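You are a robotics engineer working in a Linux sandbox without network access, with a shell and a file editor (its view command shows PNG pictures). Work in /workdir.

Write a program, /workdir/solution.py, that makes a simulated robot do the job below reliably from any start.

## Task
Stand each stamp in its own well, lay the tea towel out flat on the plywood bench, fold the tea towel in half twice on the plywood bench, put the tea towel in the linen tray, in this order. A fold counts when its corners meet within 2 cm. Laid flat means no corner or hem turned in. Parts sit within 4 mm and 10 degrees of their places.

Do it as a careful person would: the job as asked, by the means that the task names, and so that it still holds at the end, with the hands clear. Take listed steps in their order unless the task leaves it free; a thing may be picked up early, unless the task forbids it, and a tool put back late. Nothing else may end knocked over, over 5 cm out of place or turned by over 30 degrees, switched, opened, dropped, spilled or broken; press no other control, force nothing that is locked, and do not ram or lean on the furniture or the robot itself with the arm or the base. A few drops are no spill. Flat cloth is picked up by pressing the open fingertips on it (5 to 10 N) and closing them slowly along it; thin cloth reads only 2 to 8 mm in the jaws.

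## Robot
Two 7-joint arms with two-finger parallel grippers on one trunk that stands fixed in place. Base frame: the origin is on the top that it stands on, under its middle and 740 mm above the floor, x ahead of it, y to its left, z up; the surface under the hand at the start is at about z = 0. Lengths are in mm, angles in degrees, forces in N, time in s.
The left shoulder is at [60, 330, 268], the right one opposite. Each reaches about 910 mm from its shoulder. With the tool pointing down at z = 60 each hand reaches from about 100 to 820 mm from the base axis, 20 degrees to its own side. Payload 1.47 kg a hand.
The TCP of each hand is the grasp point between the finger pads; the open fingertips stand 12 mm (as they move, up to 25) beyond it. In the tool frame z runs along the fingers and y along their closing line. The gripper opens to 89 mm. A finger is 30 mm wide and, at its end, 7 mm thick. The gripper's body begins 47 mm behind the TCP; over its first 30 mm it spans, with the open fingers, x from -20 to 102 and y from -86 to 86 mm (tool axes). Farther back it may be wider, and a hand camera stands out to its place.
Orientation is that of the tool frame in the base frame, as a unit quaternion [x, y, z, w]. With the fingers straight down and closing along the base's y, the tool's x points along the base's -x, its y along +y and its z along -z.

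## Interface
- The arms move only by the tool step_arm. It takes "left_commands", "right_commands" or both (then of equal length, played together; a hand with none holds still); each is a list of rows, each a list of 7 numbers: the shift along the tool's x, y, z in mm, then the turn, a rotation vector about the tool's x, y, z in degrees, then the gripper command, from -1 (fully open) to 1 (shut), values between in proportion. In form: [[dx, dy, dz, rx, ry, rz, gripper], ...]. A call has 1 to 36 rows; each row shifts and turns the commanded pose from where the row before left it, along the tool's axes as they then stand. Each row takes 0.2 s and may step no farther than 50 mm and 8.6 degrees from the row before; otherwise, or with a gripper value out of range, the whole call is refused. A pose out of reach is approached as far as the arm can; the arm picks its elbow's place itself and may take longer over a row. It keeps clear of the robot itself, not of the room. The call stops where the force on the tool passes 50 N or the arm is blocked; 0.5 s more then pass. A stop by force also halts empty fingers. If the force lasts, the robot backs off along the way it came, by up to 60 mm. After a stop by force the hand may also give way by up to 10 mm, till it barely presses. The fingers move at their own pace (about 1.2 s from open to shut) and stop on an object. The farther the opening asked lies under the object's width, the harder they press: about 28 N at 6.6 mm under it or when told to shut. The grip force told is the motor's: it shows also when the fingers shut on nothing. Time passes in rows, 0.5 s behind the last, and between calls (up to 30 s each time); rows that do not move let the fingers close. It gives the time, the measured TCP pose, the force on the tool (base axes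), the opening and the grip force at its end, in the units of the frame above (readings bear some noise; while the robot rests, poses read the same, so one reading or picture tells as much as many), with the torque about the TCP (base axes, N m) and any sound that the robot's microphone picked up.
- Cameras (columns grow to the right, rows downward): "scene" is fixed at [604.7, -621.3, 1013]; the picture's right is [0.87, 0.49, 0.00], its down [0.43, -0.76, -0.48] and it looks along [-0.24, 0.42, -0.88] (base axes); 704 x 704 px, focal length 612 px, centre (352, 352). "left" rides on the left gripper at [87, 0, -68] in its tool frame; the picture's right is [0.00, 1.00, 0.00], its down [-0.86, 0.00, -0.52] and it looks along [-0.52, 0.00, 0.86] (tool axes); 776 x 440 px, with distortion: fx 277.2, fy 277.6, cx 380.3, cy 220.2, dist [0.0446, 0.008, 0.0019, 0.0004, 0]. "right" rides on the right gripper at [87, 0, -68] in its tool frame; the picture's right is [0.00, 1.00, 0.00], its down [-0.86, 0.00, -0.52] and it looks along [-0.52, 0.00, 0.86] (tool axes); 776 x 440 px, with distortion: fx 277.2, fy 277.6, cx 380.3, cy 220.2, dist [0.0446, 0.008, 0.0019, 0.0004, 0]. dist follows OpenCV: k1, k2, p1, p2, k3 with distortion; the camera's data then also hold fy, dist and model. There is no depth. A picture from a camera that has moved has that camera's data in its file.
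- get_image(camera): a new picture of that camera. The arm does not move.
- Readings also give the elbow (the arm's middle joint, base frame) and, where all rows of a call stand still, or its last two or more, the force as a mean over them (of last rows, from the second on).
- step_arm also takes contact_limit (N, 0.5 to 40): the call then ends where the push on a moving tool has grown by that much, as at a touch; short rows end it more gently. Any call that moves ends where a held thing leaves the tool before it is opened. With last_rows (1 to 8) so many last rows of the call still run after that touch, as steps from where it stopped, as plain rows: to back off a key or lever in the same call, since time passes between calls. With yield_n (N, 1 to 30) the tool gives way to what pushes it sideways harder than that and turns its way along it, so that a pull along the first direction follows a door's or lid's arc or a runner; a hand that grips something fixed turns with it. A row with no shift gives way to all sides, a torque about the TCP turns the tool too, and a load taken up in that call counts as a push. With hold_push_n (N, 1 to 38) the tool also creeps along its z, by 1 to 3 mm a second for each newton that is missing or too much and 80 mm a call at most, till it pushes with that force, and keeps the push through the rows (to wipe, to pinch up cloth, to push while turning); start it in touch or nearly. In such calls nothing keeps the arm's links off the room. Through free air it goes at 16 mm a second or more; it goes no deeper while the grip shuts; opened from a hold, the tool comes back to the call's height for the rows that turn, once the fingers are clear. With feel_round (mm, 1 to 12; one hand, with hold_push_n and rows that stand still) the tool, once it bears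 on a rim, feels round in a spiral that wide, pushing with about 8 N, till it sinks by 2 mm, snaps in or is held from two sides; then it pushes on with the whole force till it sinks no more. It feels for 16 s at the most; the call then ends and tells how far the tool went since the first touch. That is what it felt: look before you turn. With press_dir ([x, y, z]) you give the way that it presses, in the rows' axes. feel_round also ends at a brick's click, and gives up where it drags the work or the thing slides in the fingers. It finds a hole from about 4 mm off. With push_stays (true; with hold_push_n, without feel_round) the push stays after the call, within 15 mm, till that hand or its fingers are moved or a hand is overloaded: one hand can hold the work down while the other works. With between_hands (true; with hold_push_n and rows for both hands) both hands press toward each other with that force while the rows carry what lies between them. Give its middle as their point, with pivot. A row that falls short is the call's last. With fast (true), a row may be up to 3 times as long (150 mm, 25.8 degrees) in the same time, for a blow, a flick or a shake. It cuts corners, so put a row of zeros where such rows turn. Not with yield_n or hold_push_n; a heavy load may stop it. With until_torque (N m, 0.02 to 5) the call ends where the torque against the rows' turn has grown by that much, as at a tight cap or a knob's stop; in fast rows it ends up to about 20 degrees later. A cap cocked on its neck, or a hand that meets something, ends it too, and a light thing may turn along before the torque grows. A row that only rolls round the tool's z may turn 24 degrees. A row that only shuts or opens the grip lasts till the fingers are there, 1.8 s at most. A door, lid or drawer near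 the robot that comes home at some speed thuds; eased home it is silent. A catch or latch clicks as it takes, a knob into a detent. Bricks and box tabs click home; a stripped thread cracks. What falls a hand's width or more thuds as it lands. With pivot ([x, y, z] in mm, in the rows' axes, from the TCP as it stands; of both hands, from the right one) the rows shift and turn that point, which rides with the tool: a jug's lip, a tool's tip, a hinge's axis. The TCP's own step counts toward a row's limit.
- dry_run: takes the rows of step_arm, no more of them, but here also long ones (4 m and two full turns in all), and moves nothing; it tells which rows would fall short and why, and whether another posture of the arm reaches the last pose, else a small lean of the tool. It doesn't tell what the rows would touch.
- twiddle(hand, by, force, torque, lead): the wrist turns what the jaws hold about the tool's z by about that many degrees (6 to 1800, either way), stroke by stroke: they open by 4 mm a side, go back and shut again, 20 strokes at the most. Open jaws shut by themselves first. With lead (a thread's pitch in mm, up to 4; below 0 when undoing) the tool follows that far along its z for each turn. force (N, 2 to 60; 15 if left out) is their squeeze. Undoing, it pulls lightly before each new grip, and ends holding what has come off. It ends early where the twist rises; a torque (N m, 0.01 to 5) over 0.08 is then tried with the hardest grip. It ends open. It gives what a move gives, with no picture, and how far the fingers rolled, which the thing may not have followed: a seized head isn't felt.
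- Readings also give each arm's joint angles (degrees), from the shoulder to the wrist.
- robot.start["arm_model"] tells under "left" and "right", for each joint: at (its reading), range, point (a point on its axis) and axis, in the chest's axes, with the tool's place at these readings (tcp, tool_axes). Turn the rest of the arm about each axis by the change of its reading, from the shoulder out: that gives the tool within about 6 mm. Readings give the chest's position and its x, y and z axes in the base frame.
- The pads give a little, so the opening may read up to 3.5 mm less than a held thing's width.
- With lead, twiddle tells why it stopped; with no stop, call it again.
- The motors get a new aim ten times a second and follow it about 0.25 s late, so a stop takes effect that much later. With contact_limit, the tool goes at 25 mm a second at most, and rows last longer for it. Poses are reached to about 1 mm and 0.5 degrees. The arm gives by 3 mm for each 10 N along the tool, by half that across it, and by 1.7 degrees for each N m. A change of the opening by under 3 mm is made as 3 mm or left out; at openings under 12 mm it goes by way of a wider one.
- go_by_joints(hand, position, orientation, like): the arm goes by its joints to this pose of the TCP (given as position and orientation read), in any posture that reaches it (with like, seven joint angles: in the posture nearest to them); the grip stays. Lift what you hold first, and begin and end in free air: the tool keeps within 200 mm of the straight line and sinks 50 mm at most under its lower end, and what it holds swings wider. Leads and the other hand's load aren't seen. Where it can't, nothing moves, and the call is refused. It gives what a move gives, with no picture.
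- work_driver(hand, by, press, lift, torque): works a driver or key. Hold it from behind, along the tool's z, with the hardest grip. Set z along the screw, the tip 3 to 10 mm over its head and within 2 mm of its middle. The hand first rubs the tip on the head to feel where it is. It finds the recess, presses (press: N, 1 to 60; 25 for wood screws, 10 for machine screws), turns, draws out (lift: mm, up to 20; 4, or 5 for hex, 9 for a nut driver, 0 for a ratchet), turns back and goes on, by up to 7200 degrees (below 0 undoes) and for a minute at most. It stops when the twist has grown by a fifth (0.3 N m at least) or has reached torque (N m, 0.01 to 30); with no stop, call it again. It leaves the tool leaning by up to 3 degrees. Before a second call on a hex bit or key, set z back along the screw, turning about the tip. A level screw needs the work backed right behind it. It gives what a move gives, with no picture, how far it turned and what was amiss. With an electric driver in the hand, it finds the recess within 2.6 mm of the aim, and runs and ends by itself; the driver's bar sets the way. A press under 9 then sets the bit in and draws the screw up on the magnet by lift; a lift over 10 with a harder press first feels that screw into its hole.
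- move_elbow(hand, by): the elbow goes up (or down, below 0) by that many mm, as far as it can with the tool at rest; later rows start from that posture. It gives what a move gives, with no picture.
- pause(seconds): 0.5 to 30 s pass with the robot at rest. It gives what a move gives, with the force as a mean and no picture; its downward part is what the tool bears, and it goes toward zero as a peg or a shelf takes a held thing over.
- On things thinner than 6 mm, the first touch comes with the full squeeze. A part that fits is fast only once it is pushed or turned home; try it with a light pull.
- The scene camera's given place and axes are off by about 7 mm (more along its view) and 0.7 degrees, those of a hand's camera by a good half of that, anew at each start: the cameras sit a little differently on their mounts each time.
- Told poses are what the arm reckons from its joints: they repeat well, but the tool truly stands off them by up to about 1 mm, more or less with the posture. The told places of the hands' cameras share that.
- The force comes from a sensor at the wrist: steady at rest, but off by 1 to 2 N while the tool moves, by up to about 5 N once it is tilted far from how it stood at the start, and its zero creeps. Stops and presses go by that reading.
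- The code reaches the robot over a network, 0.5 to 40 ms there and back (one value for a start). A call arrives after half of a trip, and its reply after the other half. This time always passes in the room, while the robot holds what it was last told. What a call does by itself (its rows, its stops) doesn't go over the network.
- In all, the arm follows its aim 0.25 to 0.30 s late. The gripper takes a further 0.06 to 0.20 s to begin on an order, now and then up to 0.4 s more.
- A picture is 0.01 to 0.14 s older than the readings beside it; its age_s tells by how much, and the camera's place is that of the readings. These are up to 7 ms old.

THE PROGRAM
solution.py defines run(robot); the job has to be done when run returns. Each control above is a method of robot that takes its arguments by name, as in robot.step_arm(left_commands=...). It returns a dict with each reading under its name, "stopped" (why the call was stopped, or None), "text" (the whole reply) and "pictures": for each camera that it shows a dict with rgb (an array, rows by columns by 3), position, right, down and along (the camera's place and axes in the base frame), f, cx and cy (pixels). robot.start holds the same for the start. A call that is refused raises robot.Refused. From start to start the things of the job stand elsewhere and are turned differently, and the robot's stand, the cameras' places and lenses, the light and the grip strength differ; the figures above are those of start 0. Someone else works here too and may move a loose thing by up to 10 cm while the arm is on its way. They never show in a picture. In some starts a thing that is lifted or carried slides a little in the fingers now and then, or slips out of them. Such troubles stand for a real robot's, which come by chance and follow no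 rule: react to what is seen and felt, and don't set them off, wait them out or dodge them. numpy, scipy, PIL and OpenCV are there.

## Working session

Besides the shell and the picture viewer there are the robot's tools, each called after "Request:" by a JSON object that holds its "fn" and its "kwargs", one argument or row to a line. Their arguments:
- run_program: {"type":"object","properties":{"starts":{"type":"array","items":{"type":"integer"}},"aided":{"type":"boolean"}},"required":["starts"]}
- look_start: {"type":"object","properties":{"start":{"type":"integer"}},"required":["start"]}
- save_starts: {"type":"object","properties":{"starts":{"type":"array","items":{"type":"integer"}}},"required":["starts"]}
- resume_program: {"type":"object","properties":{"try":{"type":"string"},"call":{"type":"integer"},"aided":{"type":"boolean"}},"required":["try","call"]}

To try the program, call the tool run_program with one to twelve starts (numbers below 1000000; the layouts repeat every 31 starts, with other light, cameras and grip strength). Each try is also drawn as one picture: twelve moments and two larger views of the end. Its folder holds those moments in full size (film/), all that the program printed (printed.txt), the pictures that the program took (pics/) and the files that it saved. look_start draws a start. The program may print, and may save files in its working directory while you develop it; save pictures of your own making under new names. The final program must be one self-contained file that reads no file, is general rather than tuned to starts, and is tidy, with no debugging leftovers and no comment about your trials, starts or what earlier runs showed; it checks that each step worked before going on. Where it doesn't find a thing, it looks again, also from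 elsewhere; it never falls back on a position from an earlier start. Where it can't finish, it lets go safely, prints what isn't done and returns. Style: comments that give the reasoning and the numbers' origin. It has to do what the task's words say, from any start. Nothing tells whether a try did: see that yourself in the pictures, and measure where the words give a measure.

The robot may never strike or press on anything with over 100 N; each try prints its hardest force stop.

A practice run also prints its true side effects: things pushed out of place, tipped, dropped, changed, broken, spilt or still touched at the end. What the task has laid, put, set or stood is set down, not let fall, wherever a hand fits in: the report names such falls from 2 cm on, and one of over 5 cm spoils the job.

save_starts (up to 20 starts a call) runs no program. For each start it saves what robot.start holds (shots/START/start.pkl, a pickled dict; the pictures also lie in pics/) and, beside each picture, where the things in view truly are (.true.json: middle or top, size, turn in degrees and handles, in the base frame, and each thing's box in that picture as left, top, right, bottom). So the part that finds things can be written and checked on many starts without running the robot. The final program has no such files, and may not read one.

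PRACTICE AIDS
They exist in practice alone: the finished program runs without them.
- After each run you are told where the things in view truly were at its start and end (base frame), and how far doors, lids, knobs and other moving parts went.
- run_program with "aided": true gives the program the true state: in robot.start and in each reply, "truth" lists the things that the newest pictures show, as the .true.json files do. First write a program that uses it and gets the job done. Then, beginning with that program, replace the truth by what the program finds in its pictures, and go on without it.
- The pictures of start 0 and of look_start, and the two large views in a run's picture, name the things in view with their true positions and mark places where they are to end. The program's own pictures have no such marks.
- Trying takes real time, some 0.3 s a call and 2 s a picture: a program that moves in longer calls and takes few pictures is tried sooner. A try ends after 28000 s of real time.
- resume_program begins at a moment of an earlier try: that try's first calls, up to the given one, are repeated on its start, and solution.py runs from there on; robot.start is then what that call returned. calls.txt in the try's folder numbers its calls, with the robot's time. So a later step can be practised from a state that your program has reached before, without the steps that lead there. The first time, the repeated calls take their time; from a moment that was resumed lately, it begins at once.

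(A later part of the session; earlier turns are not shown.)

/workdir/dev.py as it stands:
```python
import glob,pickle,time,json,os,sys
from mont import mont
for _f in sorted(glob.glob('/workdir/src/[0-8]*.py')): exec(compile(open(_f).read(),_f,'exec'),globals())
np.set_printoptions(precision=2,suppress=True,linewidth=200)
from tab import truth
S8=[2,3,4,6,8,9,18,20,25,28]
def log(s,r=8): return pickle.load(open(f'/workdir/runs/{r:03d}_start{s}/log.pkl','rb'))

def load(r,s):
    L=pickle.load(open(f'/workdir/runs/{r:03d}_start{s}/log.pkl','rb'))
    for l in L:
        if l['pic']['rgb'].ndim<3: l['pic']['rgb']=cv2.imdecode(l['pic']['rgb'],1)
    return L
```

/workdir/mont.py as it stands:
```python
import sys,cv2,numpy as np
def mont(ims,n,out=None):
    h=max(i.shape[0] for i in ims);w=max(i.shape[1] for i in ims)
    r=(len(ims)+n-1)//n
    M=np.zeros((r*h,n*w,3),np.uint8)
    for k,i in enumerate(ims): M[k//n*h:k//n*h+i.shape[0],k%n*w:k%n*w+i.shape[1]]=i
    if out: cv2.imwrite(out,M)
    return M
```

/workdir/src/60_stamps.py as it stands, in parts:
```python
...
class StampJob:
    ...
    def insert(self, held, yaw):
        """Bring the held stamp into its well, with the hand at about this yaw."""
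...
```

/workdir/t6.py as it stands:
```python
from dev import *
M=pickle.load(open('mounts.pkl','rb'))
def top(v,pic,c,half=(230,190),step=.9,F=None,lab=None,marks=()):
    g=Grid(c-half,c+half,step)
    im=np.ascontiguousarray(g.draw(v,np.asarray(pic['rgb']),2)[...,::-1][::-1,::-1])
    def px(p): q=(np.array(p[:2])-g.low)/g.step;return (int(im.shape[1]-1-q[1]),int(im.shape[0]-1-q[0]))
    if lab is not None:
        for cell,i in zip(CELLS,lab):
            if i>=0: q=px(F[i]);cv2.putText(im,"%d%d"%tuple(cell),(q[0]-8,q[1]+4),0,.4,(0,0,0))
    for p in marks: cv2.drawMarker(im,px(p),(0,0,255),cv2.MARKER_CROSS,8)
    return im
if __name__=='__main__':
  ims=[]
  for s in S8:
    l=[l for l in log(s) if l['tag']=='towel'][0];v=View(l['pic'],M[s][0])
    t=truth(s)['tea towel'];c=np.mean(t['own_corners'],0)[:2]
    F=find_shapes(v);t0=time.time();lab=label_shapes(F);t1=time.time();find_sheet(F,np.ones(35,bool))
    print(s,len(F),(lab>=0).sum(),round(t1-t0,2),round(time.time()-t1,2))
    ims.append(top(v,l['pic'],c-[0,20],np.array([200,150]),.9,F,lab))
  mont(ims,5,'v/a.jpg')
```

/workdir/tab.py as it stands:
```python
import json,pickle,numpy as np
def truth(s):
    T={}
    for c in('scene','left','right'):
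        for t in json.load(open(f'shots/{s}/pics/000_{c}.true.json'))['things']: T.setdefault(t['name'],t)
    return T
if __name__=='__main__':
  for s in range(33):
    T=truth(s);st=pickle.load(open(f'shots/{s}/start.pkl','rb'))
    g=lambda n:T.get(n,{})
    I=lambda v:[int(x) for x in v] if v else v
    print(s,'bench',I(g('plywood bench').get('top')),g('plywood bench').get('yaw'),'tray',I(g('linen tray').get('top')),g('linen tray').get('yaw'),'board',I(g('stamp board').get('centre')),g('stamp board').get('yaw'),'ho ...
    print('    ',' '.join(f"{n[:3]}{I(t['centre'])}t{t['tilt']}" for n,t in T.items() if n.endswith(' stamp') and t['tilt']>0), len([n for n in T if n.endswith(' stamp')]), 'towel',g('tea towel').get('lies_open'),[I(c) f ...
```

```bash
cd /workdir && cat src/70_towel.py vw.py
```

```text
# ---------------------------------------------------------------- seeing the towel

# The towel's own axes: u along its long hems, v along its short ones, from its middle. Both faces
# bear 7 by 5 shapes, and their colour steps on by one in a row and by three in a column.
TOWEL = np.array([422.0, 302.0])
CELLS = np.array([(column, row) for column in range(7) for row in range(5)])
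SPOTS = (CELLS - [3, 2]) * [56.5, 56.7]
INKS = (CELLS @ [1, 3]) % 8
INK_HUES = [(352, 15), (200, 240), (72, 149), (38, 72), (15, 38), (240, 298), (298, 352), (149, 200)]
INK_AREAS = np.array([450.0, 450, 300, 400, 450, 440, 280, 390])
BENCH_MAP = Grid([30, -520], [760, 420], 1.5)


def disc(diameter):
    """A round kernel of that many mm on the bench's map."""
    return cv2.getStructuringElement(cv2.MORPH_ELLIPSE, (int(diameter / BENCH_MAP.step) | 1,) * 2)


def find_shapes(image):
    """The print's shapes on the bench's map: rows of x, y, colour and the share of the shape that shows."""
    hue, saturation, value = cv2.split(cv2.cvtColor(image / 255, cv2.COLOR_RGB2HSV))
    saturation *= value > 0.2
    hue -= 6 * ramp(value, 0.96, 1.0) * (hue > 25) * (hue < 72)  # glare turns orange toward yellow
    ground = cv2.morphologyEx(saturation, cv2.MORPH_OPEN, disc(34))
    ink = saturation - ground
    # Half of a shape's strength marks its true border, however blurred the picture is.
    inked = (ink > 0.5 * cv2.dilate(ink, np.ones((7, 7)))) & (ink > 0.1) & (ground < 0.33)
    found = []
    for k, (low, high) in enumerate(INK_HUES):
        mask = cv2.morphologyEx(np.uint8(inked & ((hue - low) % 360 < (high - low) % 360)),
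                                cv2.MORPH_OPEN, np.ones((3, 3)))
        count, labels, boxes, middles = cv2.connectedComponentsWithStats(mask)
        for i in range(1, count):
            column, row, width, height, area = boxes[i]
            share = area * BENCH_MAP.step ** 2 / INK_AREAS[k]
            patch = np.s_[row:row + height, column:column + width]
            strength = saturation[patch][labels[patch] == i].max()
            if 0.2 < share < 1.9 and max(width, height) < 36 and strength > (0.48 if k in (YELLOW, ORANGE) else 0.22):
                found.append((*BENCH_MAP.low + BENCH_MAP.step * middles[i, ::-1], k, share))
    return np.array(found).reshape(-1, 4)


def readings_of(shapes):
    """All pairs of a shape's number and a cell that has its colour."""
    return np.nonzero(shapes[:, 2, None] == INKS)


def label_shapes(shapes):
    """Which shape lies in each cell of the print (-1: none), however the towel is crumpled.
    Cloth doesn't stretch, which rules readings out, and where it lies smooth, neighbours keep
    their spacing, which speaks for one. A beam search takes the shapes one by one."""
    shape, cell = readings_of(shapes)
    places, shares = shapes[shape, :2], np.minimum(shapes[shape, 3] + 0.2, 1)
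    apart = np.linalg.norm(places[:, None] - places, axis=-1)
    along = np.linalg.norm(SPOTS[cell][:, None] - SPOTS[cell], axis=-1)
    smooth = np.exp(-((apart - along) / 9) ** 2)
    gain = np.outer(shares, shares) * ((along < 60) * (0.3 + 0.7 * smooth) + (along // 20 == 3) * 0.5 * smooth)
    gain -= np.maximum(apart - 1.06 * along - 10, 0) / 8
    gain[along == 0] = -99
    gaps = np.linalg.norm(shapes[:, None, :2] - shapes[:, :2], axis=-1)
    order = [int(((gaps < 90) @ np.minimum(shapes[:, 3], 1)).argmax())]
    while len(order) < len(shapes):
        gap = gaps[order].min(0) / np.minimum(shapes[:, 3], 0.8)
        gap[order] = np.inf
        order.append(int(gap.argmin()))
    scores, chosen = np.zeros(1), np.zeros((1, len(shape)))
    for i in order:
        options = np.flatnonzero(shape == i)
        scores = np.column_stack([scores[:, None] + chosen @ gain[:, options] - 0.15, scores])
        beam, option = np.unravel_index(np.argsort(-scores, axis=None)[:1500], scores.shape)
        scores, chosen = scores[beam, option], chosen[beam]
        taken = option < len(options)
        chosen[taken, options[option[taken]]] = 1
    labels = np.full(len(CELLS), -1)
    labels[cell[chosen[0] > 0]] = shape[chosen[0] > 0]
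    return labels


class Sheet:
    """Where a smooth part of the towel lies; `face` is -1 where its other side is up."""

    def __init__(self, middle, yaw, face):
        self.middle, self.yaw, self.face = np.array(middle, float), yaw, face

    def point(self, own):
        return self.middle + turned(np.multiply(own, [1, self.face]), self.yaw)

    def own(self, points):
        return turned(points - self.middle, -self.yaw) * [1, self.face]


def sheet_through(own, places, face, weights=None):
    """The sheet that best brings points in the towel's own axes to these places."""
    weights = np.ones(len(own)) if weights is None else weights
    a, b = np.multiply(own, [1, face]) @ [1, 1j], np.asarray(places) @ [1, 1j]
    a0, b0 = np.average(a, weights=weights), np.average(b, weights=weights)
    yaw = np.degrees(np.angle((weights * (b - b0) * np.conj(a - a0)).sum()))
    return Sheet([b0.real, b0.imag] - turned([a0.real, a0.imag], yaw), yaw, face)


def misses(sheet, shapes):
    """For each cell, the distance from where it should lie to the nearest shape of its colour,
    and that shape's number."""
    gaps = np.linalg.norm(sheet.point(SPOTS)[:, None] - shapes[:, :2], axis=-1)
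    gaps[INKS[:, None] != shapes[:, 2]] = 999
    return gaps.min(1), gaps.argmin(1)


def find_sheet(shapes, cells, faces=(1, -1)):
    """The sheet on which most of these cells (a mask) show; None if fewer than four do."""
    shape, cell = readings_of(shapes)
    whole = cells[cell] & (shapes[shape, 3] > 0.6)
    places, own = shapes[shape[whole], :2], SPOTS[cell[whole]]
    apart, along = (np.linalg.norm(p[:, None] - p, axis=-1) for p in (places, own))
    pairs = np.argwhere(np.triu((np.abs(apart - along) < 7) & (along > 50) & (along < 90)))
    sheets = [sheet_through(own[pair], places[pair], face) for pair in pairs for face in faces]
    sheet = max(sheets, key=lambda s: ramp(misses(s, shapes)[0][cells], 18, 4).sum(), default=None)
    for reach in (18, 12, 12):
        if sheet is None:
            break
        gaps, numbers = misses(sheet, shapes)
        near = cells & (gaps < reach) & (shapes[numbers, 3] > 0.6)
        sheet = sheet_through(SPOTS[near], shapes[numbers[near], :2], sheet.face) if near.sum() > 3 else None
    return sheet


class Sighting:
    """What one picture shows of the towel, outside some boxes that hold other things."""

    def __init__(self, view, boxes, z=2.0):
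        self.image = BENCH_MAP.draw(view, view.rgb, z)
        shapes = find_shapes(self.image)
        self.shapes = shapes[np.min([box_distance(shapes[:, :2], box) for box in boxes], 0) > 5]
        labels = label_shapes(self.shapes) if len(self.shapes) else np.full(len(CELLS), -1)
        self.known = labels >= 0
        if self.known.sum() < 4:
            raise Trouble("the tea towel isn't in sight")
        self.places = self.shapes[labels, :2]
        self.shares = self.shapes[labels, 3] * self.known
        # The colour cast varies, so cloth and wood are told apart by their tints in this very picture.
        tint = self.image / (self.image.sum(-1, keepdims=True) + 1)
        cloth = np.median(BENCH_MAP.read(tint, self.places[self.known, None] + ring(8, 24, 24)), (0, 1))
        warmer = (tint - cloth) @ [1, 0, -1]
        wood = np.median(tint[warmer > 0.04], 0)
        gap = np.linalg.norm(wood - cloth)
        self.wood = np.linalg.norm(tint - wood, axis=-1) < gap / 2
        self.tinge = np.linalg.norm(tint - cloth, axis=-1) / gap  # 0 on cloth, 1 on wood

    def trace(self, front, boxes):
        """The towel's outline: the pale patch round the print, short of the bench's front edge."""
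        other = (self.tinge > 0.65) | (BENCH_MAP.xy[..., 0] > front - 4)
        for box in boxes:
            other |= box_distance(BENCH_MAP.xy, box) < 2
        sure = cv2.morphologyEx(np.uint8((self.tinge < 0.25) & ~other), cv2.MORPH_OPEN, disc(7))
        # Sheen makes wood pale too, so between the sure parts the sharpest edge decides.
        pale = np.uint8(cv2.watershed(np.uint8(self.image), np.int32(sure + 2 * other)) == 1)
        cells = (self.places[self.known] - BENCH_MAP.low)[:, ::-1] / BENCH_MAP.step
        border = max(cv2.findContours(pale, cv2.RETR_EXTERNAL, cv2.CHAIN_APPROX_SIMPLE)[0],
                     key=lambda line: sum(cv2.pointPolygonTest(line, cell, False) > 0 for cell in cells))
        cloth = cv2.drawContours(np.zeros(pale.shape, np.float32), [border], 0, 1.0, cv2.FILLED)
        self.cloth = (cloth + cv2.dilate(cloth, np.ones((3, 3)))) / 2  # the watershed's line is half cloth
        points = BENCH_MAP.low + BENCH_MAP.step * border[:, 0, ::-1]
        middle, _, yaw = cv2.minAreaRect(np.float32(points))
        yaw = nearest(yaw, 0, 90)
        self.box = np.array(middle), yaw, np.ptp(turned(points, -yaw), axis=0)
        return self

    def front_edge(self):
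        """The x at which the wood ends."""
        wood = cv2.morphologyEx(np.uint8(self.wood), cv2.MORPH_OPEN, disc(6))
        middle = np.abs(BENCH_MAP.xy[0, :, 1] + 50) < 200
        ends = (wood[:, middle] * BENCH_MAP.xy[:, middle, 0]).max(0)
        return float(np.percentile(ends, 70))

    def reach(self, point, direction, half=10.0):
        """How far the cloth goes on from a point, on a strip to both sides of a ray."""
        steps = np.arange(-24.5, 70)
        strip = point + steps[:, None, None] * direction + np.linspace(-half, half, 7)[:, None] * turned(direction, 90)
        return float(np.percentile(BENCH_MAP.read(self.cloth, strip).sum(0), 65)) - 25

    def corner(self, guess, u, v):
        """The outline's corner near a guess; u and v point outward along its two hems."""
        inner = guess - 20 * (u + v)
        for way in (u, v, u, v):
            inner = inner + way * (self.reach(inner, way) - 20)
        return inner + 20 * (u + v)

    def box_corner(self, ahead, left):
        """A corner of the outline, by the signs of its side."""
        middle, yaw, size = self.box
        return self.corner(middle + turned(size / 2 * [ahead, left], yaw),
                           ahead * heading(yaw), left * heading(yaw + 90))

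    def patch(self, column, row):
        """The sheet through the shapes round a cell, if they lie smooth; else None."""
        cells = (np.abs(CELLS - [column, row]).max(1) <= 1) & (self.shares > 0.6)
        if cells.sum() < 3 or np.ptp(CELLS[cells], axis=0).min() == 0:
            return None
        own, places = SPOTS[cells], self.places[cells]
        error, sheet = min(((np.linalg.norm(sheet.point(own) - places, axis=1).max(), sheet) for sheet in
                            (sheet_through(own, places, face) for face in (1, -1))), key=lambda pair: pair[0])
        return sheet if error < 9 else None

    def lack(self, column, row):
        """By how much the margin outside a shape at the border falls short of its full width."""
        sheet, cell = self.patch(column, row), 5 * column + row
        if sheet is None or self.shares[cell] < 0.6:
            return np.inf
        margin = (TOWEL / 2 - np.abs(SPOTS[cell])) * np.sign(SPOTS[cell]) * [column in (0, 6), row in (0, 4)]
        ways = [way for way in (margin, margin * [1, 0], margin * [0, 1]) if way.any()]
        return max(np.linalg.norm(way) - self.reach(self.places[cell], unit(sheet.point(way) - sheet.middle),
                                                    2.0 if way.all() else 10.0) for way in ways)

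    def flatness(self):
        """The worst fault of a towel that should lie flat, in mm: of a margin, or of the print's spacing."""
        if self.shares.min() < 0.6:
            return np.inf
        places = self.places.reshape(7, 5, 2)
        steps = np.concatenate([np.linalg.norm(np.diff(places, axis=axis), axis=-1).ravel() for axis in (0, 1)])
        return max(SPOTS[1, 1] - SPOTS[0, 1] - steps.min(),
                   *[self.lack(*cell) for cell in CELLS if cell[0] in (0, 6) or cell[1] in (0, 4)])


TRAY_SIZE, TRAY_RIM, TRAY_FLOOR = (285.0, 215.0), 25.0, 4.0


def spot_tray(view, around, span):
    """The tray's box within `span` mm of a place, and how clearly it shows: white within its rim,
    wood outside."""
    grid = Grid(np.subtract(around, span + 198), np.add(around, span + 199), 3.0)
    hue, saturation, value = cv2.split(cv2.cvtColor(grid.draw(view, view.rgb, TRAY_RIM) / 255, cv2.COLOR_RGB2HSV))
    wood = np.median(saturation[(hue > 15) & (hue < 60) & (saturation > 0.2)])
    white = np.float32((1 - 2 * ramp(saturation / wood, 0.45, 0.75)) * (value > 0.3))
    cells = np.stack(np.mgrid[-66:67, -66:67], -1) * grid.step

    def likeness(yaw):
        outside = box_distance(cells, ([0, 0], yaw, TRAY_SIZE))
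        pattern = np.float32(np.clip(-outside / 3, -1, 1) * np.where(np.abs(outside) < 15, 1, 0.1 * (outside < 0)))
        score = cv2.matchTemplate(white, pattern, cv2.TM_CCORR) / np.abs(pattern).sum()
        row, column = np.unravel_index(score.argmax(), score.shape)
        return float(score.max()), tuple(grid.xy[row + 66, column + 66]), yaw

    best = max(likeness(yaw) for yaw in range(-90, 90, 5))
    score, middle, yaw = max(likeness(best[2] + turn) for turn in range(-3, 4))
    return (np.array(middle), yaw, TRAY_SIZE), score
# vw.py run start [tags...] : montage of the logged pictures
from dev import *
from t6 import top
def tile(l,W=388):
    v=View(l['pic'],l.get('mount',np.zeros(6)))
    if 'top' in l:
        t=l['truth'].get('tea towel');im=top(v,l['pic'],np.array(l['top']),np.array([250,200]),400/W*1.0,marks=t['own_corners'] if t else ())
    else:
        im=np.ascontiguousarray(l['pic']['rgb'][...,::-1])
        if l['cam']!='scene': im=np.ascontiguousarray(im[:,168:608])
        im=cv2.resize(im,(W,W),interpolation=cv2.INTER_AREA)
    cv2.putText(im,f"{l.get('tag')} {l['cam'][0]}",(3,14),0,.5,(255,0,0));return im
if __name__=='__main__':
    r=int(sys.argv[1]);tags=sys.argv[4:];n=int(sys.argv[3]);ims=[]
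    for s in sys.argv[2].split(','):
        for l in load(r,int(s)):
            if l.get('tag') and (not tags or l['tag'] in tags or l['tag']+l['cam'][0] in tags):
                im=tile(l,min(388,1600//n));cv2.putText(im,s,(3,30),0,.5,(255,0,0));ims.append(im)
    mont(ims,n,'v/a.jpg')
```

```bash
cd /workdir && ls runs | tail -20; for s in 0 5 18 22; do echo == $s; grep -v "^     " runs/014_start$s/notes.txt | cut -c1-200; done
```

```text
011_start4
011_start6
011_start8
011_start9
012_start18
012_start2
012_start25
012_start6
012_start9
013_start0
013_start18
013_start22
013_start25
013_start5
013_start6
013_start9
014_start0
014_start18
014_start22
014_start5
== 0
mount [ 0.8  2.3  1.6 -0.3  0.  -0.4] [335.3 304.4  -0. ] 0.3692916663769424
tray (array([ 384., -428.]), 21, (285.0, 215.0)) 0.9205395579338074 [-2. -2.]
  TRUTH S (0.41, 46.0, [[573, -75, 1], [534, 15, 29], [273, -16, 1], [298, -122, 1]])
flat? inf 0.41
  TRUTH pinched (0.39, 44.0, [[581, -98, 1], [539, -3, 17], [273, -15, 1], [309, -129, 1]])
w 2.9 2.9
  TRUTH laid (0.71, 27.0, [[286, -201, 9], [498, -176, 1], [541, 115, 1], [274, 91, 3]])
  TRUTH open (0.74, 26.0, [[286, -205, 1], [498, -176, 1], [541, 115, 1], [274, 91, 3]])
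  TRUTH S (0.74, 26.0, [[286, -205, 1], [498, -176, 1], [541, 115, 1], [274, 91, 3]])
flat? inf 0.74
  TRUTH pinched (0.75, 22.0, [[286, -205, 1], [498, -175, 0], [531, 115, 0], [274, 90, 3]])
w 2.3 1.6
TROUBLE stopped in row 3 (left hand): the held thing left the tool; the commanded pose is now the 
  TRUTH trouble (0.75, 22.0, [[286, -205, 1], [500, -179, 1], [540, 113, 1], [274, 90, 3]])
  TRUTH S (0.75, 22.0, [[286, -205, 1], [500, -179, 1], [540, 113, 1], [274, 90, 3]])
flat? inf 0.75
  TRUTH pinched (0.76, 17.0, [[286, -205, 1], [490, -179, 0], [526, 113, 0], [275, 90, 3]])
w 0.4 0.0
TROUBLE the fingers didn't get hold of the tea towel
  TRUTH trouble (0.76, 17.0, [[286, -205, 1], [490, -179, 0], [526, 113, 0], [275, 90, 3]])
  TRUTH S (0.77, 17.0, [[286, -205, 1], [504, -183, 1], [542, 111, 1], [275, 90, 3]])
flat? inf 0.77
  TRUTH pinched (0.76, 17.0, [[285, -206, 1], [495, -183, 0], [530, 108, 0], [275, 90, 3]])
w 1.3 0.0
TROUBLE the fingers didn't get hold of the tea towel
  TRUTH trouble (0.76, 17.0, [[285, -206, 1], [495, -183, 0], [530, 108, 0], [275, 90, 3]])
  TRUTH S (0.77, 17.0, [[285, -206, 1], [501, -186, 1], [539, 108, 1], [275, 90, 3]])
flat? inf 0.77
  TRUTH pinched (0.73, 18.0, [[287, -207, 1], [487, -185, 1], [528, 108, 1], [280, 90, 3]])
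w 2.9 2.9
  TRUTH laid (0.86, 22.0, [[528, -223, 1], [182, -188, 2], [190, 115, 2], [524, 78, 11]])
  TRUTH open (0.88, 17.0, [[528, -223, 1], [188, -189, 3], [194, 115, 3], [524, 78, 11]])
  TRUTH S (0.88, 17.0, [[528, -223, 1], [188, -189, 3], [194, 115, 3], [524, 78, 11]])
flat? inf 0.88
  TRUTH pinched (0.87, 17.0, [[518, -222, 0], [187, -189, 3], [197, 116, 3], [521, 78, 12]])
w 3.2 0.0
TROUBLE the fingers didn't get hold of the tea towel
  TRUTH trouble (0.87, 17.0, [[518, -222, 0], [187, -189, 3], [197, 116, 3], [521, 78, 12]])
  TRUTH S (0.84, 24.0, [[510, -221, 1], [187, -189, 3], [197, 116, 3], [508, 78, 12]])
  TRUTH S (0.84, 24.0, [[510, -221, 1], [187, -189, 3], [197, 116, 3], [508, 78, 12]])
flat? inf 0.84
TROUBLE stopped in row 11 (right hand): the arm was blocked (upper arm on something outside); the 
  TRUTH trouble (0.84, 24.0, [[510, -221, 1], [187, -189, 3], [197, 116, 3], [508, 78, 12]])
  TRUTH S (0.84, 24.0, [[510, -221, 1], [187, -189, 3], [197, 116, 3], [508, 78, 12]])
  TRUTH S (0.84, 24.0, [[510, -221, 1], [187, -189, 3], [197, 116, 3], [508, 78, 12]])
flat? inf 0.84
TROUBLE stopped in row 11 (right hand): the arm was blocked (upper arm on something outside); the 
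  TRUTH trouble (0.84, 24.0, [[510, -221, 1], [187, -189, 3], [197, 116, 3], [508, 78, 12]])
== 5
mount [-1.  -2.2 13.2  0.2 -0.   0.3] [337.4 306.2   0. ] 0.4305499324707247
tray (array([ 384., -416.]), -12, (285.0, 215.0)) 0.9809966087341309 [-2. -2.]
  TRUTH S (0.42, 49.0, [[562, -60, 1], [517, 16, 30], [260, -38, 1], [300, -143, 1]])
flat? inf 0.42
  TRUTH pinched (0.42, 47.0, [[562, -60, 1], [514, 13, 27], [268, -26, 1], [300, -143, 1]])
w 10.3
  TRUTH laid (0.58, 40.0, [[563, -61, 1], [502, 40, 40], [250, 123, 1], [297, -144, 1]])
  TRUTH open (0.59, 41.0, [[563, -61, 1], [502, 41, 41], [254, 120, 1], [297, -144, 1]])
  TRUTH S (0.59, 41.0, [[563, -61, 1], [502, 41, 41], [254, 120, 1], [297, -144, 1]])
  TRUTH S (0.59, 41.0, [[563, -61, 1], [502, 41, 41], [254, 120, 1], [297, -144, 1]])
  TRUTH S (0.59, 41.0, [[563, -61, 1], [502, 41, 41], [254, 120, 1], [297, -144, 1]])
flat? inf 0.59
  TRUTH pinched (0.61, 33.0, [[563, -61, 1], [527, 91, 1], [264, 110, 1], [296, -143, 2]])
w 3.1
  TRUTH laid (0.64, 34.0, [[560, -57, 1], [446, 150, 1], [170, 120, 14], [275, -137, 1]])
  TRUTH open (0.65, 34.0, [[560, -57, 1], [446, 150, 1], [156, 132, 1], [275, -137, 1]])
  TRUTH S (0.65, 34.0, [[560, -57, 1], [446, 150, 1], [156, 132, 1], [275, -137, 1]])
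flat? inf 0.65
  TRUTH pinched (0.63, 28.0, [[566, -78, 1], [447, 151, 1], [157, 121, 1], [271, -114, 1]])
w 2.9 3.1
  TRUTH laid (0.73, 18.0, [[314, 122, 3], [525, 89, 1], [526, -220, 5], [294, -185, 6]])
  TRUTH open (0.76, 17.0, [[314, 120, 3], [524, 89, 1], [526, -221, 4], [295, -188, 2]])
  TRUTH S (0.76, 17.0, [[314, 120, 3], [524, 89, 1], [526, -221, 4], [295, -188, 2]])
flat? inf 0.76
  TRUTH pinched (0.74, 17.0, [[314, 120, 3], [518, 88, 0], [521, -221, 0], [296, -188, 2]])
w 1.9 0.7
TROUBLE the fingers didn't get hold of the tea towel
  TRUTH trouble (0.74, 17.0, [[314, 120, 3], [518, 88, 0], [521, -221, 0], [296, -188, 2]])
  TRUTH S (0.74, 17.0, [[314, 120, 3], [518, 89, 1], [520, -220, 3], [296, -188, 2]])
flat? inf 0.74
  TRUTH pinched (0.73, 17.0, [[314, 120, 3], [511, 89, 0], [514, -220, 0], [296, -188, 2]])
w 1.7 3.1
TROUBLE stopped in row 3 (left hand): the held thing left the tool; the commanded pose is now the 
  TRUTH trouble (0.74, 17.0, [[314, 120, 3], [519, 89, 1], [521, -220, 2], [296, -188, 2]])
  TRUTH S (0.74, 17.0, [[314, 120, 3], [519, 89, 1], [521, -220, 2], [296, -188, 2]])
flat? inf 0.74
  TRUTH pinched (0.73, 17.0, [[314, 120, 3], [511, 89, 0], [516, -219, 0], [296, -188, 2]])
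w 1.7 3.6
TROUBLE stopped in row 3 (left hand): the held thing left the tool; the commanded pose is now the 
  TRUTH trouble (0.74, 17.0, [[314, 120, 3], [520, 89, 1], [520, -220, 2], [296, -188, 2]])
  TRUTH S (0.74, 17.0, [[314, 120, 3], [520, 89, 1], [520, -220, 2], [296, -188, 2]])
flat? inf 0.74
  TRUTH pinched (0.74, 17.0, [[314, 120, 3], [512, 88, 0], [516, -220, 0], [296, -188, 2]])
w 1.2 1.7
TROUBLE stopped in row 3 (left hand): the held thing left the tool; the commanded pose is now the 
  TRUTH trouble (0.74, 17.0, [[314, 120, 3], [520, 88, 1], [520, -220, 3], [296, -188, 2]])
  TRUTH S (0.74, 17.0, [[314, 120, 3], [520, 88, 1], [520, -220, 3], [296, -188, 2]])
flat? inf 0.74
  TRUTH pinched (0.73, 17.0, [[314, 120, 3], [511, 87, 0], [515, -220, 0], [296, -188, 2]])
w 1.2 2.4
TROUBLE stopped in row 3 (left hand): the held thing left the tool; the commanded pose is now the 
  TRUTH trouble (0.74, 17.0, [[314, 120, 3], [520, 87, 1], [520, -220, 2], [296, -188, 2]])
  TRUTH S (0.74, 17.0, [[314, 120, 3], [520, 87, 1], [520, -220, 2], [296, -188, 2]])
flat? inf 0.74
  TRUTH pinched (0.74, 17.0, [[314, 120, 3], [513, 87, 0], [517, -220, 1], [296, -188, 2]])
w 2.9 5.5
TROUBLE stopped in row 3 (left hand): the held thing left the tool; the commanded pose is now the 
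  TRUTH trouble (0.74, 17.0, [[314, 120, 3], [519, 87, 1], [521, -220, 2], [296, -188, 2]])
== 18
mount [-1.7 -4.1  5.9 -0.1  0.6 -0.3] [286.8 355.8  -0. ] 0.3028640069687633
tray (array([ 321., -377.]), 10, (285.0, 215.0)) 0.9437997341156006 [6. 0.]
  TRUTH S (0.4, 55.0, [[455, -4, 1], [418, 79, 29], [155, 42, 1], [188, -67, 1]])
flat? inf 0.4
  TRUTH pinched (0.38, 54.0, [[461, -23, 1], [423, 66, 20], [155, 42, 1], [188, -59, 0]])
w 11.3 2.8
  TRUTH laid (0.72, 27.0, [[237, 122, 13], [472, 112, 1], [467, -201, 2], [245, -180, 2]])
  TRUTH open (0.75, 23.0, [[239, 124, 12], [472, 112, 1], [468, -201, 2], [240, -181, 2]])
  TRUTH S (0.75, 23.0, [[239, 124, 12], [472, 112, 1], [468, -201, 2], [240, -181, 2]])
flat? inf 0.75
  TRUTH pinched (0.71, 22.0, [[253, 123, 13], [461, 108, 1], [459, -199, 1], [256, -183, 2]])
w 2.8 12.0
  TRUTH laid (0.84, 26.0, [[435, 87, 1], [145, 112, 3], [128, -198, 2], [484, -178, 1]])
  TRUTH open (0.88, 23.0, [[434, 86, 1], [142, 110, 3], [112, -198, 3], [466, -191, 1]])
  TRUTH S (0.88, 23.0, [[434, 86, 1], [142, 110, 3], [112, -198, 3], [466, -191, 1]])
flat? inf 0.88
  TRUTH pinched (0.79, 19.0, [[431, 82, 0], [158, 106, 3], [131, -202, 3], [452, -189, 1]])
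w 3.2 3.2
  TRUTH laid (0.83, 23.0, [[115, 85, 2], [473, 83, 1], [419, -222, 1], [143, -196, 5]])
  TRUTH open (0.86, 25.0, [[108, 92, 8], [461, 81, 1], [416, -225, 1], [131, -195, 3]])
  TRUTH S (0.86, 25.0, [[108, 92, 8], [461, 81, 1], [416, -225, 1], [131, -195, 3]])
flat? inf 0.86
  TRUTH pinched (0.82, 27.0, [[129, 102, 11], [448, 78, 1], [405, -219, 0], [139, -190, 3]])
w 3.2 0.5
TROUBLE the fingers didn't get hold of the tea towel
  TRUTH trouble (0.82, 27.0, [[129, 102, 11], [448, 78, 1], [405, -219, 0], [139, -190, 3]])
  TRUTH S (0.86, 27.0, [[129, 102, 11], [466, 77, 1], [424, -221, 1], [139, -190, 3]])
flat? inf 0.86
  TRUTH pinched (0.85, 27.0, [[129, 102, 11], [456, 77, 0], [416, -220, 0], [139, -190, 3]])
w 4.8 0.0
TROUBLE the fingers didn't get hold of the tea towel
  TRUTH trouble (0.85, 27.0, [[129, 102, 11], [456, 77, 0], [416, -220, 0], [139, -190, 3]])
  TRUTH S (0.84, 27.0, [[129, 102, 11], [461, 75, 1], [408, -221, 1], [139, -190, 3]])
flat? inf 0.84
  TRUTH pinched (0.77, 27.0, [[152, 114, 10], [441, 78, 1], [399, -217, 0], [144, -178, 3]])
w 2.8 2.1
TROUBLE stopped in row 27 (right hand): the held thing left the tool; the commanded pose is now th
  TRUTH trouble (0.67, 127.0, [[455, 114, 13], [230, 115, 85], [250, -154, 3], [470, -113, 1]])
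  TRUTH S (0.77, 31.0, [[455, 114, 13], [208, 145, 6], [245, -153, 4], [470, -113, 1]])
  TRUTH S (0.77, 31.0, [[455, 114, 13], [208, 145, 6], [245, -153, 4], [470, -113, 1]])
flat? inf 0.77
  TRUTH pinched (0.76, 27.0, [[454, 118, 15], [202, 140, 4], [237, -154, 12], [457, -125, 1]])
w 2.3
  TRUTH laid (0.76, 28.0, [[451, 128, 5], [189, 125, 5], [183, -155, 16], [414, -131, 1]])
  TRUTH open (0.76, 28.0, [[450, 128, 5], [189, 125, 5], [186, -164, 4], [414, -131, 1]])
  TRUTH S (0.76, 28.0, [[450, 128, 5], [189, 125, 5], [186, -164, 4], [414, -131, 1]])
flat? inf 0.76
  TRUTH pinched (0.71, 20.0, [[436, 132, 1], [201, 140, 5], [192, -164, 3], [398, -128, 0]])
w 3.7 2.8
  TRUTH laid (0.74, 26.0, [[240, 128, 14], [481, 103, 1], [477, -212, 1], [241, -180, 2]])
  TRUTH open (0.77, 15.0, [[228, 133, 12], [481, 102, 1], [474, -213, 1], [249, -179, 2]])
  TRUTH S (0.77, 15.0, [[228, 133, 12], [481, 102, 1], [474, -213, 1], [249, -179, 2]])
flat? inf 0.77
  TRUTH pinched (0.76, 15.0, [[230, 133, 12], [472, 101, 0], [465, -211, 0], [251, -179, 2]])
w 5.3 4.4
TROUBLE stopped in row 3 (left hand): the held thing left the tool; the commanded pose is now the 
  TRUTH trouble (0.78, 15.0, [[230, 133, 12], [480, 100, 1], [475, -211, 1], [251, -179, 2]])
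  TRUTH S (0.78, 15.0, [[230, 133, 12], [480, 100, 1], [475, -211, 1], [251, -179, 2]])
  TRUTH S (0.78, 15.0, [[230, 133, 12], [480, 100, 1], [475, -211, 1], [251, -179, 2]])
  TRUTH S (0.78, 15.0, [[230, 133, 12], [480, 100, 1], [475, -211, 1], [251, -179, 2]])
TROUBLE the tea towel wasn't found
  TRUTH trouble (0.78, 15.0, [[230, 133, 12], [480, 100, 1], [475, -211, 1], [251, -179, 2]])
  TRUTH S (0.78, 15.0, [[230, 133, 12], [480, 100, 1], [475, -211, 1], [251, -179, 2]])
  TRUTH S (0.78, 15.0, [[230, 133, 12], [480, 100, 1], [475, -211, 1], [251, -179, 2]])
  TRUTH S (0.78, 15.0, [[230, 133, 12], [480, 100, 1], [475, -211, 1], [251, -179, 2]])
TROUBLE the tea towel wasn't found
  TRUTH trouble (0.78, 15.0, [[230, 133, 12], [480, 100, 1], [475, -211, 1], [251, -179, 2]])
== 22
mount [-2.9  1.   1.   0.2  0.3 -0.1] [387.1 355.4   0.1] 0.4248860358239403
tray (array([ 411., -368.]), -10, (285.0, 215.0)) 0.981508195400238 [1. 5.]
  TRUTH S (0.42, 45.0, [[529, -21, 1], [486, 59, 30], [228, 20, 1], [261, -89, 1]])
flat? inf 0.42
  TRUTH pinched (0.4, 41.0, [[539, -42, 1], [491, 46, 17], [228, 20, 1], [270, -93, 1]])
w 8.4 2.4
  TRUTH laid (0.76, 24.0, [[303, 127, 5], [536, 98, 1], [546, -214, 1], [295, -181, 2]])
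  TRUTH open (0.79, 20.0, [[296, 124, 7], [534, 98, 1], [547, -215, 1], [296, -180, 2]])
  TRUTH S (0.79, 20.0, [[296, 124, 7], [534, 98, 1], [547, -215, 1], [296, -180, 2]])
flat? inf 0.79
  TRUTH pinched (0.77, 20.0, [[297, 123, 8], [526, 97, 0], [537, -216, 0], [299, -180, 2]])
w 4.3 2.4
TROUBLE stopped in row 3 (right hand): the held thing left the tool; the commanded pose is now the
  TRUTH trouble (0.79, 20.0, [[297, 123, 8], [535, 98, 1], [547, -214, 1], [298, -180, 2]])
  TRUTH S (0.79, 20.0, [[297, 123, 8], [535, 98, 1], [547, -214, 1], [298, -180, 2]])
flat? inf 0.79
  TRUTH pinched (0.78, 20.0, [[297, 123, 8], [522, 96, 0], [536, -213, 0], [299, -180, 2]])
w 0.0 2.0
TROUBLE the fingers didn't get hold of the tea towel
  TRUTH trouble (0.78, 20.0, [[297, 123, 8], [522, 96, 0], [536, -213, 0], [299, -180, 2]])
  TRUTH S (0.78, 20.0, [[297, 123, 8], [531, 98, 1], [542, -211, 1], [299, -180, 2]])
flat? inf 0.78
  TRUTH pinched (0.77, 20.0, [[297, 123, 8], [519, 97, 0], [536, -211, 0], [299, -180, 2]])
w 1.5 4.3
TROUBLE stopped in row 3 (left hand): the held thing left the tool; the commanded pose is now the 
  TRUTH trouble (0.78, 20.0, [[297, 123, 8], [534, 97, 1], [544, -209, 1], [299, -180, 2]])
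  TRUTH S (0.78, 20.0, [[297, 123, 8], [534, 97, 1], [544, -209, 1], [299, -180, 2]])
flat? inf 0.78
  TRUTH pinched (0.78, 20.0, [[297, 123, 8], [523, 96, 0], [536, -210, 0], [299, -180, 2]])
w 3.2 2.8
TROUBLE stopped in row 3 (left hand): the held thing left the tool; the commanded pose is now the 
  TRUTH trouble (0.79, 20.0, [[297, 123, 8], [533, 95, 1], [545, -209, 1], [299, -180, 2]])
  TRUTH S (0.79, 20.0, [[297, 123, 8], [533, 95, 1], [545, -209, 1], [299, -180, 2]])
flat? inf 0.79
  TRUTH pinched (0.77, 20.0, [[297, 123, 8], [521, 90, 0], [537, -209, 0], [299, -180, 2]])
w 0.0 4.3
TROUBLE the fingers didn't get hold of the tea towel
  TRUTH trouble (0.77, 20.0, [[297, 123, 8], [521, 90, 0], [537, -209, 0], [299, -180, 2]])
  TRUTH S (0.78, 20.0, [[297, 123, 8], [529, 95, 1], [542, -210, 1], [299, -180, 2]])
flat? inf 0.78
  TRUTH pinched (0.76, 20.0, [[297, 123, 8], [516, 87, 1], [531, -212, 5], [299, -180, 2]])
w 2.0 2.0
  TRUTH laid (0.98, 19.0, [[565, 124, 1], [197, 98, 1], [194, -198, 8], [597, -166, 1]])
  TRUTH open (0.99, 19.0, [[565, 124, 1], [188, 106, 12], [173, -194, 2], [593, -168, 1]])
  TRUTH S (0.99, 19.0, [[565, 124, 1], [188, 106, 12], [173, -194, 2], [593, -168, 1]])
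flat? 27.3 0.99
  TRUTH pinched (0.92, 22.0, [[576, 110, 1], [213, 114, 12], [191, -190, 2], [578, -166, 1]])
w 2.4 3.6
  TRUTH laid (0.85, 24.0, [[179, 96, 2], [521, 68, 1], [529, -233, 1], [193, -183, 2]])
  TRUTH open (0.89, 22.0, [[185, 107, 3], [521, 66, 1], [526, -235, 1], [186, -182, 2]])
  TRUTH S (0.89, 22.0, [[185, 107, 3], [521, 66, 1], [526, -235, 1], [186, -182, 2]])
flat? inf 0.89
  TRUTH pinched (0.88, 23.0, [[185, 108, 3], [521, 67, 0], [518, -235, 0], [188, -182, 2]])
w 0.0 4.1
TROUBLE the fingers didn't get hold of the tea towel
  TRUTH trouble (0.88, 23.0, [[185, 108, 3], [521, 67, 0], [518, -235, 0], [188, -182, 2]])
```

```bash
cd /workdir && python3 vw.py 14 22 6 && python3 -c "
from PIL import Image; print(Image.open('v/a.jpg').size)"
```

```text
(1596, 1998)
```

View /workdir/v/a.jpg

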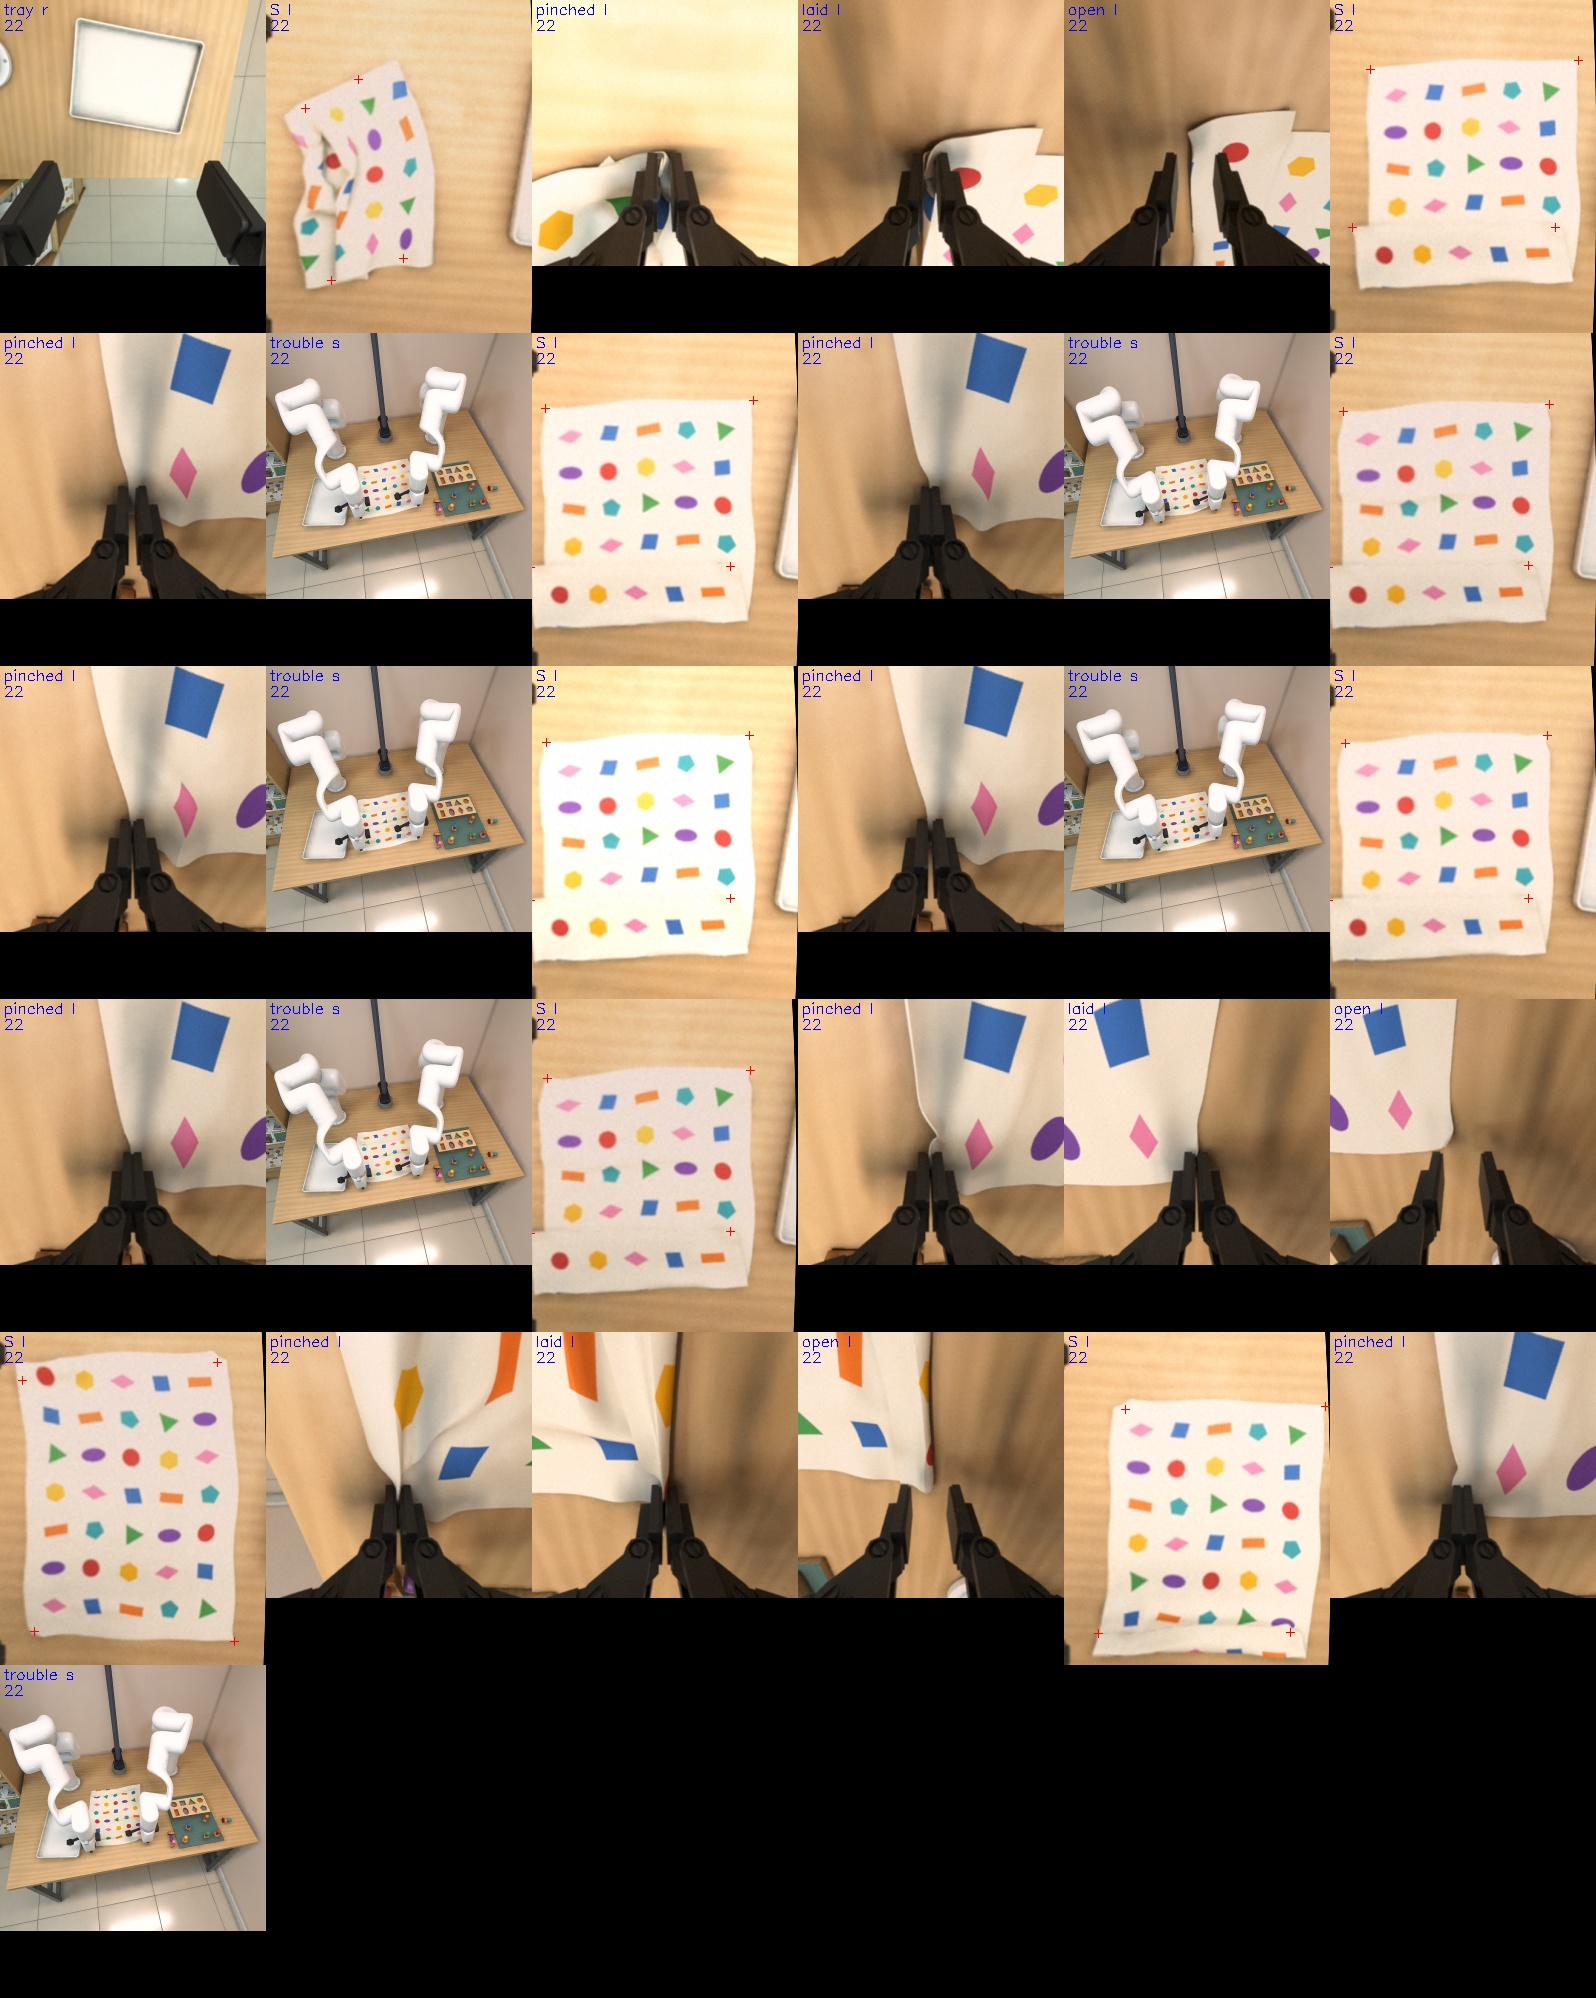

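```bash
cd /workdir && cat dev.py | head -40; cat > /tmp/z.py <<'E'
import sys; sys.path.insert(0,'/workdir')
from dev import *
ims=[]
for s in (22,0,18):
    L=[l for l in load(14,s) if l.get('tag') in('pinched',) and l['cam']=='left']
    for l in L:
        im=np.ascontiguousarray(l['pic']['rgb'][...,::-1])[130:330,280:480]
        im=cv2.resize(im,(260,260),interpolation=cv2.INTER_CUBIC)
        cv2.putText(im,f"{s} w{l['now']['left_gripper_width']}",(3,14),0,.5,(255,0,0));ims.append(im)
mont(ims[:24],6,'/workdir/v/a.jpg')
E
python3 /tmp/z.py; cat x2/ident.py; grep -n "pinched" -B8 -A12 runs/014_start22/notes.txt | sed -n '/526, 97, 0/,+12p' | cut -c1-260
```

```text
import glob,pickle,time,json,os,sys
from mont import mont
for _f in sorted(glob.glob('/workdir/src/[0-8]*.py')): exec(compile(open(_f).read(),_f,'exec'),globals())
np.set_printoptions(precision=2,suppress=True,linewidth=200)
from tab import truth
S8=[2,3,4,6,8,9,18,20,25,28]
def log(s,r=8): return pickle.load(open(f'/workdir/runs/{r:03d}_start{s}/log.pkl','rb'))

def load(r,s):
    L=pickle.load(open(f'/workdir/runs/{r:03d}_start{s}/log.pkl','rb'))
    for l in L:
        if l['pic']['rgb'].ndim<3: l['pic']['rgb']=cv2.imdecode(l['pic']['rgb'],1)
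    return L

IDENT={0: [426, 453, 258, 387, -61, 292], 1: [438, 468, 263, 461, 24, 302], 2: [414, 504, 306, 462, -14, 278], 3: [401, 231, 294, 362, -149, 312], 4: [373, 274, 341, 382, -84, 337], 5: [465, 357, 257, 458, -70, 255], 6: [399, 350, 266, 506, -73, 270], 7: [414, 207, 261, 421, -192, 295], 8: [383, 260, 347, 501, -54, 346], 9: [402, 228, 314, 385, -74, 348], 10: [422, 190, 302, 365, -141, 378], 11: [335, 203, 374, 384, -78, 294], 12: [363, 286, 331, 459, -60, 259], 13: [404, 326, 305, 380, -95, 299], 14: [351, 343, 345, 387, -60, 292], 15: [394, 242, 324, 460, -51, 351], 16: [402, 230, 328, 378, -103, 298], 17: [417, 201, 295, 360, -154, 319], 18: [360, 510, 358, 463, 18, 354], 19: [439, 304, 263, 461, -34, 271], 20: [390, 298, 293, 389, -46, 299], 21: [380, 263, 341, 373, -122, 326], 22: [413, 368, 267, 463, 3, 258], 23: [349, 179, 346, 369, -131, 306], 24: [445, 295, 259, 380, -93, 321], 25: [356, 163, 351, 374, -117, 312], 26: [471, 399, 263, 489, -91, 324], 27: [427, 477, 278, 462, -35, 343], 28: [376, 270, 320, 318, -38, 400], 29: [466, 385, 258, 461, -39, 252], 30: [444, 296, 277, 462, -27, 330]}
def ident(robot): return min(IDENT,key=lambda s:np.abs(np.array(IDENT[s])-(list(robot.start['left_position'])+list(robot.start['right_position']))).sum())
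59:  TRUTH pinched (0.77, 20.0, [[297, 123, 8], [526, 97, 0], [537, -216, 0], [299, -180, 2]])
60-w 4.3 2.4
61-     elbow right -65 [242.9, -348.9, 502.1] [237.0, -323.0, 506.9] [-0.7 -0.4 -0.1  0.   0.3  0.5  0. ] 106.7
62-     t 107.8 #50 l[521.9, 84.4, 67.0, -268.4, -0.1, 0.6] w0.0 F[0.3, 0.2, 0.1] E[198, 244, 517] r[532.8, -197.1, 68.1, -267.6, 0.4, 0.7] w0.0 F[-0.4, -0.1, 0.1] E[203, -321, 529] stopped in row 3 (right hand): the held thing left the tool; the commanded pos
63-TROUBLE stopped in row 3 (right hand): the held thing left the tool; the commanded pose is now the
64-     pic 12 scene
65-  TRUTH trouble (0.79, 20.0, [[297, 123, 8], [535, 98, 1], [547, -214, 1], [298, -180, 2]])
66-     t 109.2 #52 l[522.0, 84.4, 67.0, -268.4, -0.1, 0.6] w40.0 F[0.3, 0.0, 0.1] E[198, 244, 517] r[532.9, -197.1, 68.1, -267.6, 0.4, 0.7] w40.0 F[-0.3, 0.3, -0.1] E[203, -321, 529] 
67-     t 110.5 #53 l[522.3, 84.3, 106.9, -268.3, -0.1, 0.6] w40.0 F[0.2, -0.1, 0.3] E[183, 255, 527] r[533.4, -197.0, 108.2, -267.6, 0.4, 0.7] w40.0 F[-0.1, 0.6, -0.2] E[182, -321, 539] 
68-     t 114.0 #54 l[379.9, 280.0, 300.1, -180.0, 0.0, 0.1] w88.8 F[0.2, 0.1, 0.0] E[-38, 372, 546] r[339.9, -429.8, 400.0, -180.1, 0.0, -0.0] w88.3 F[0.1, 0.7, -0.2] E[-59, -329, 541] 
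69-     t 117.3 #55 l[390.2, -35.2, 349.8, -270.0, 16.0, 0.0] w88.3 F[0.3, 0.0, 0.0] E[75, 318, 565] 
70-     pic 13 left
71-  TRUTH S (0.79, 20.0, [[297, 123, 8], [535, 98, 1], [547, -214, 1], [298, -180, 2]])
```

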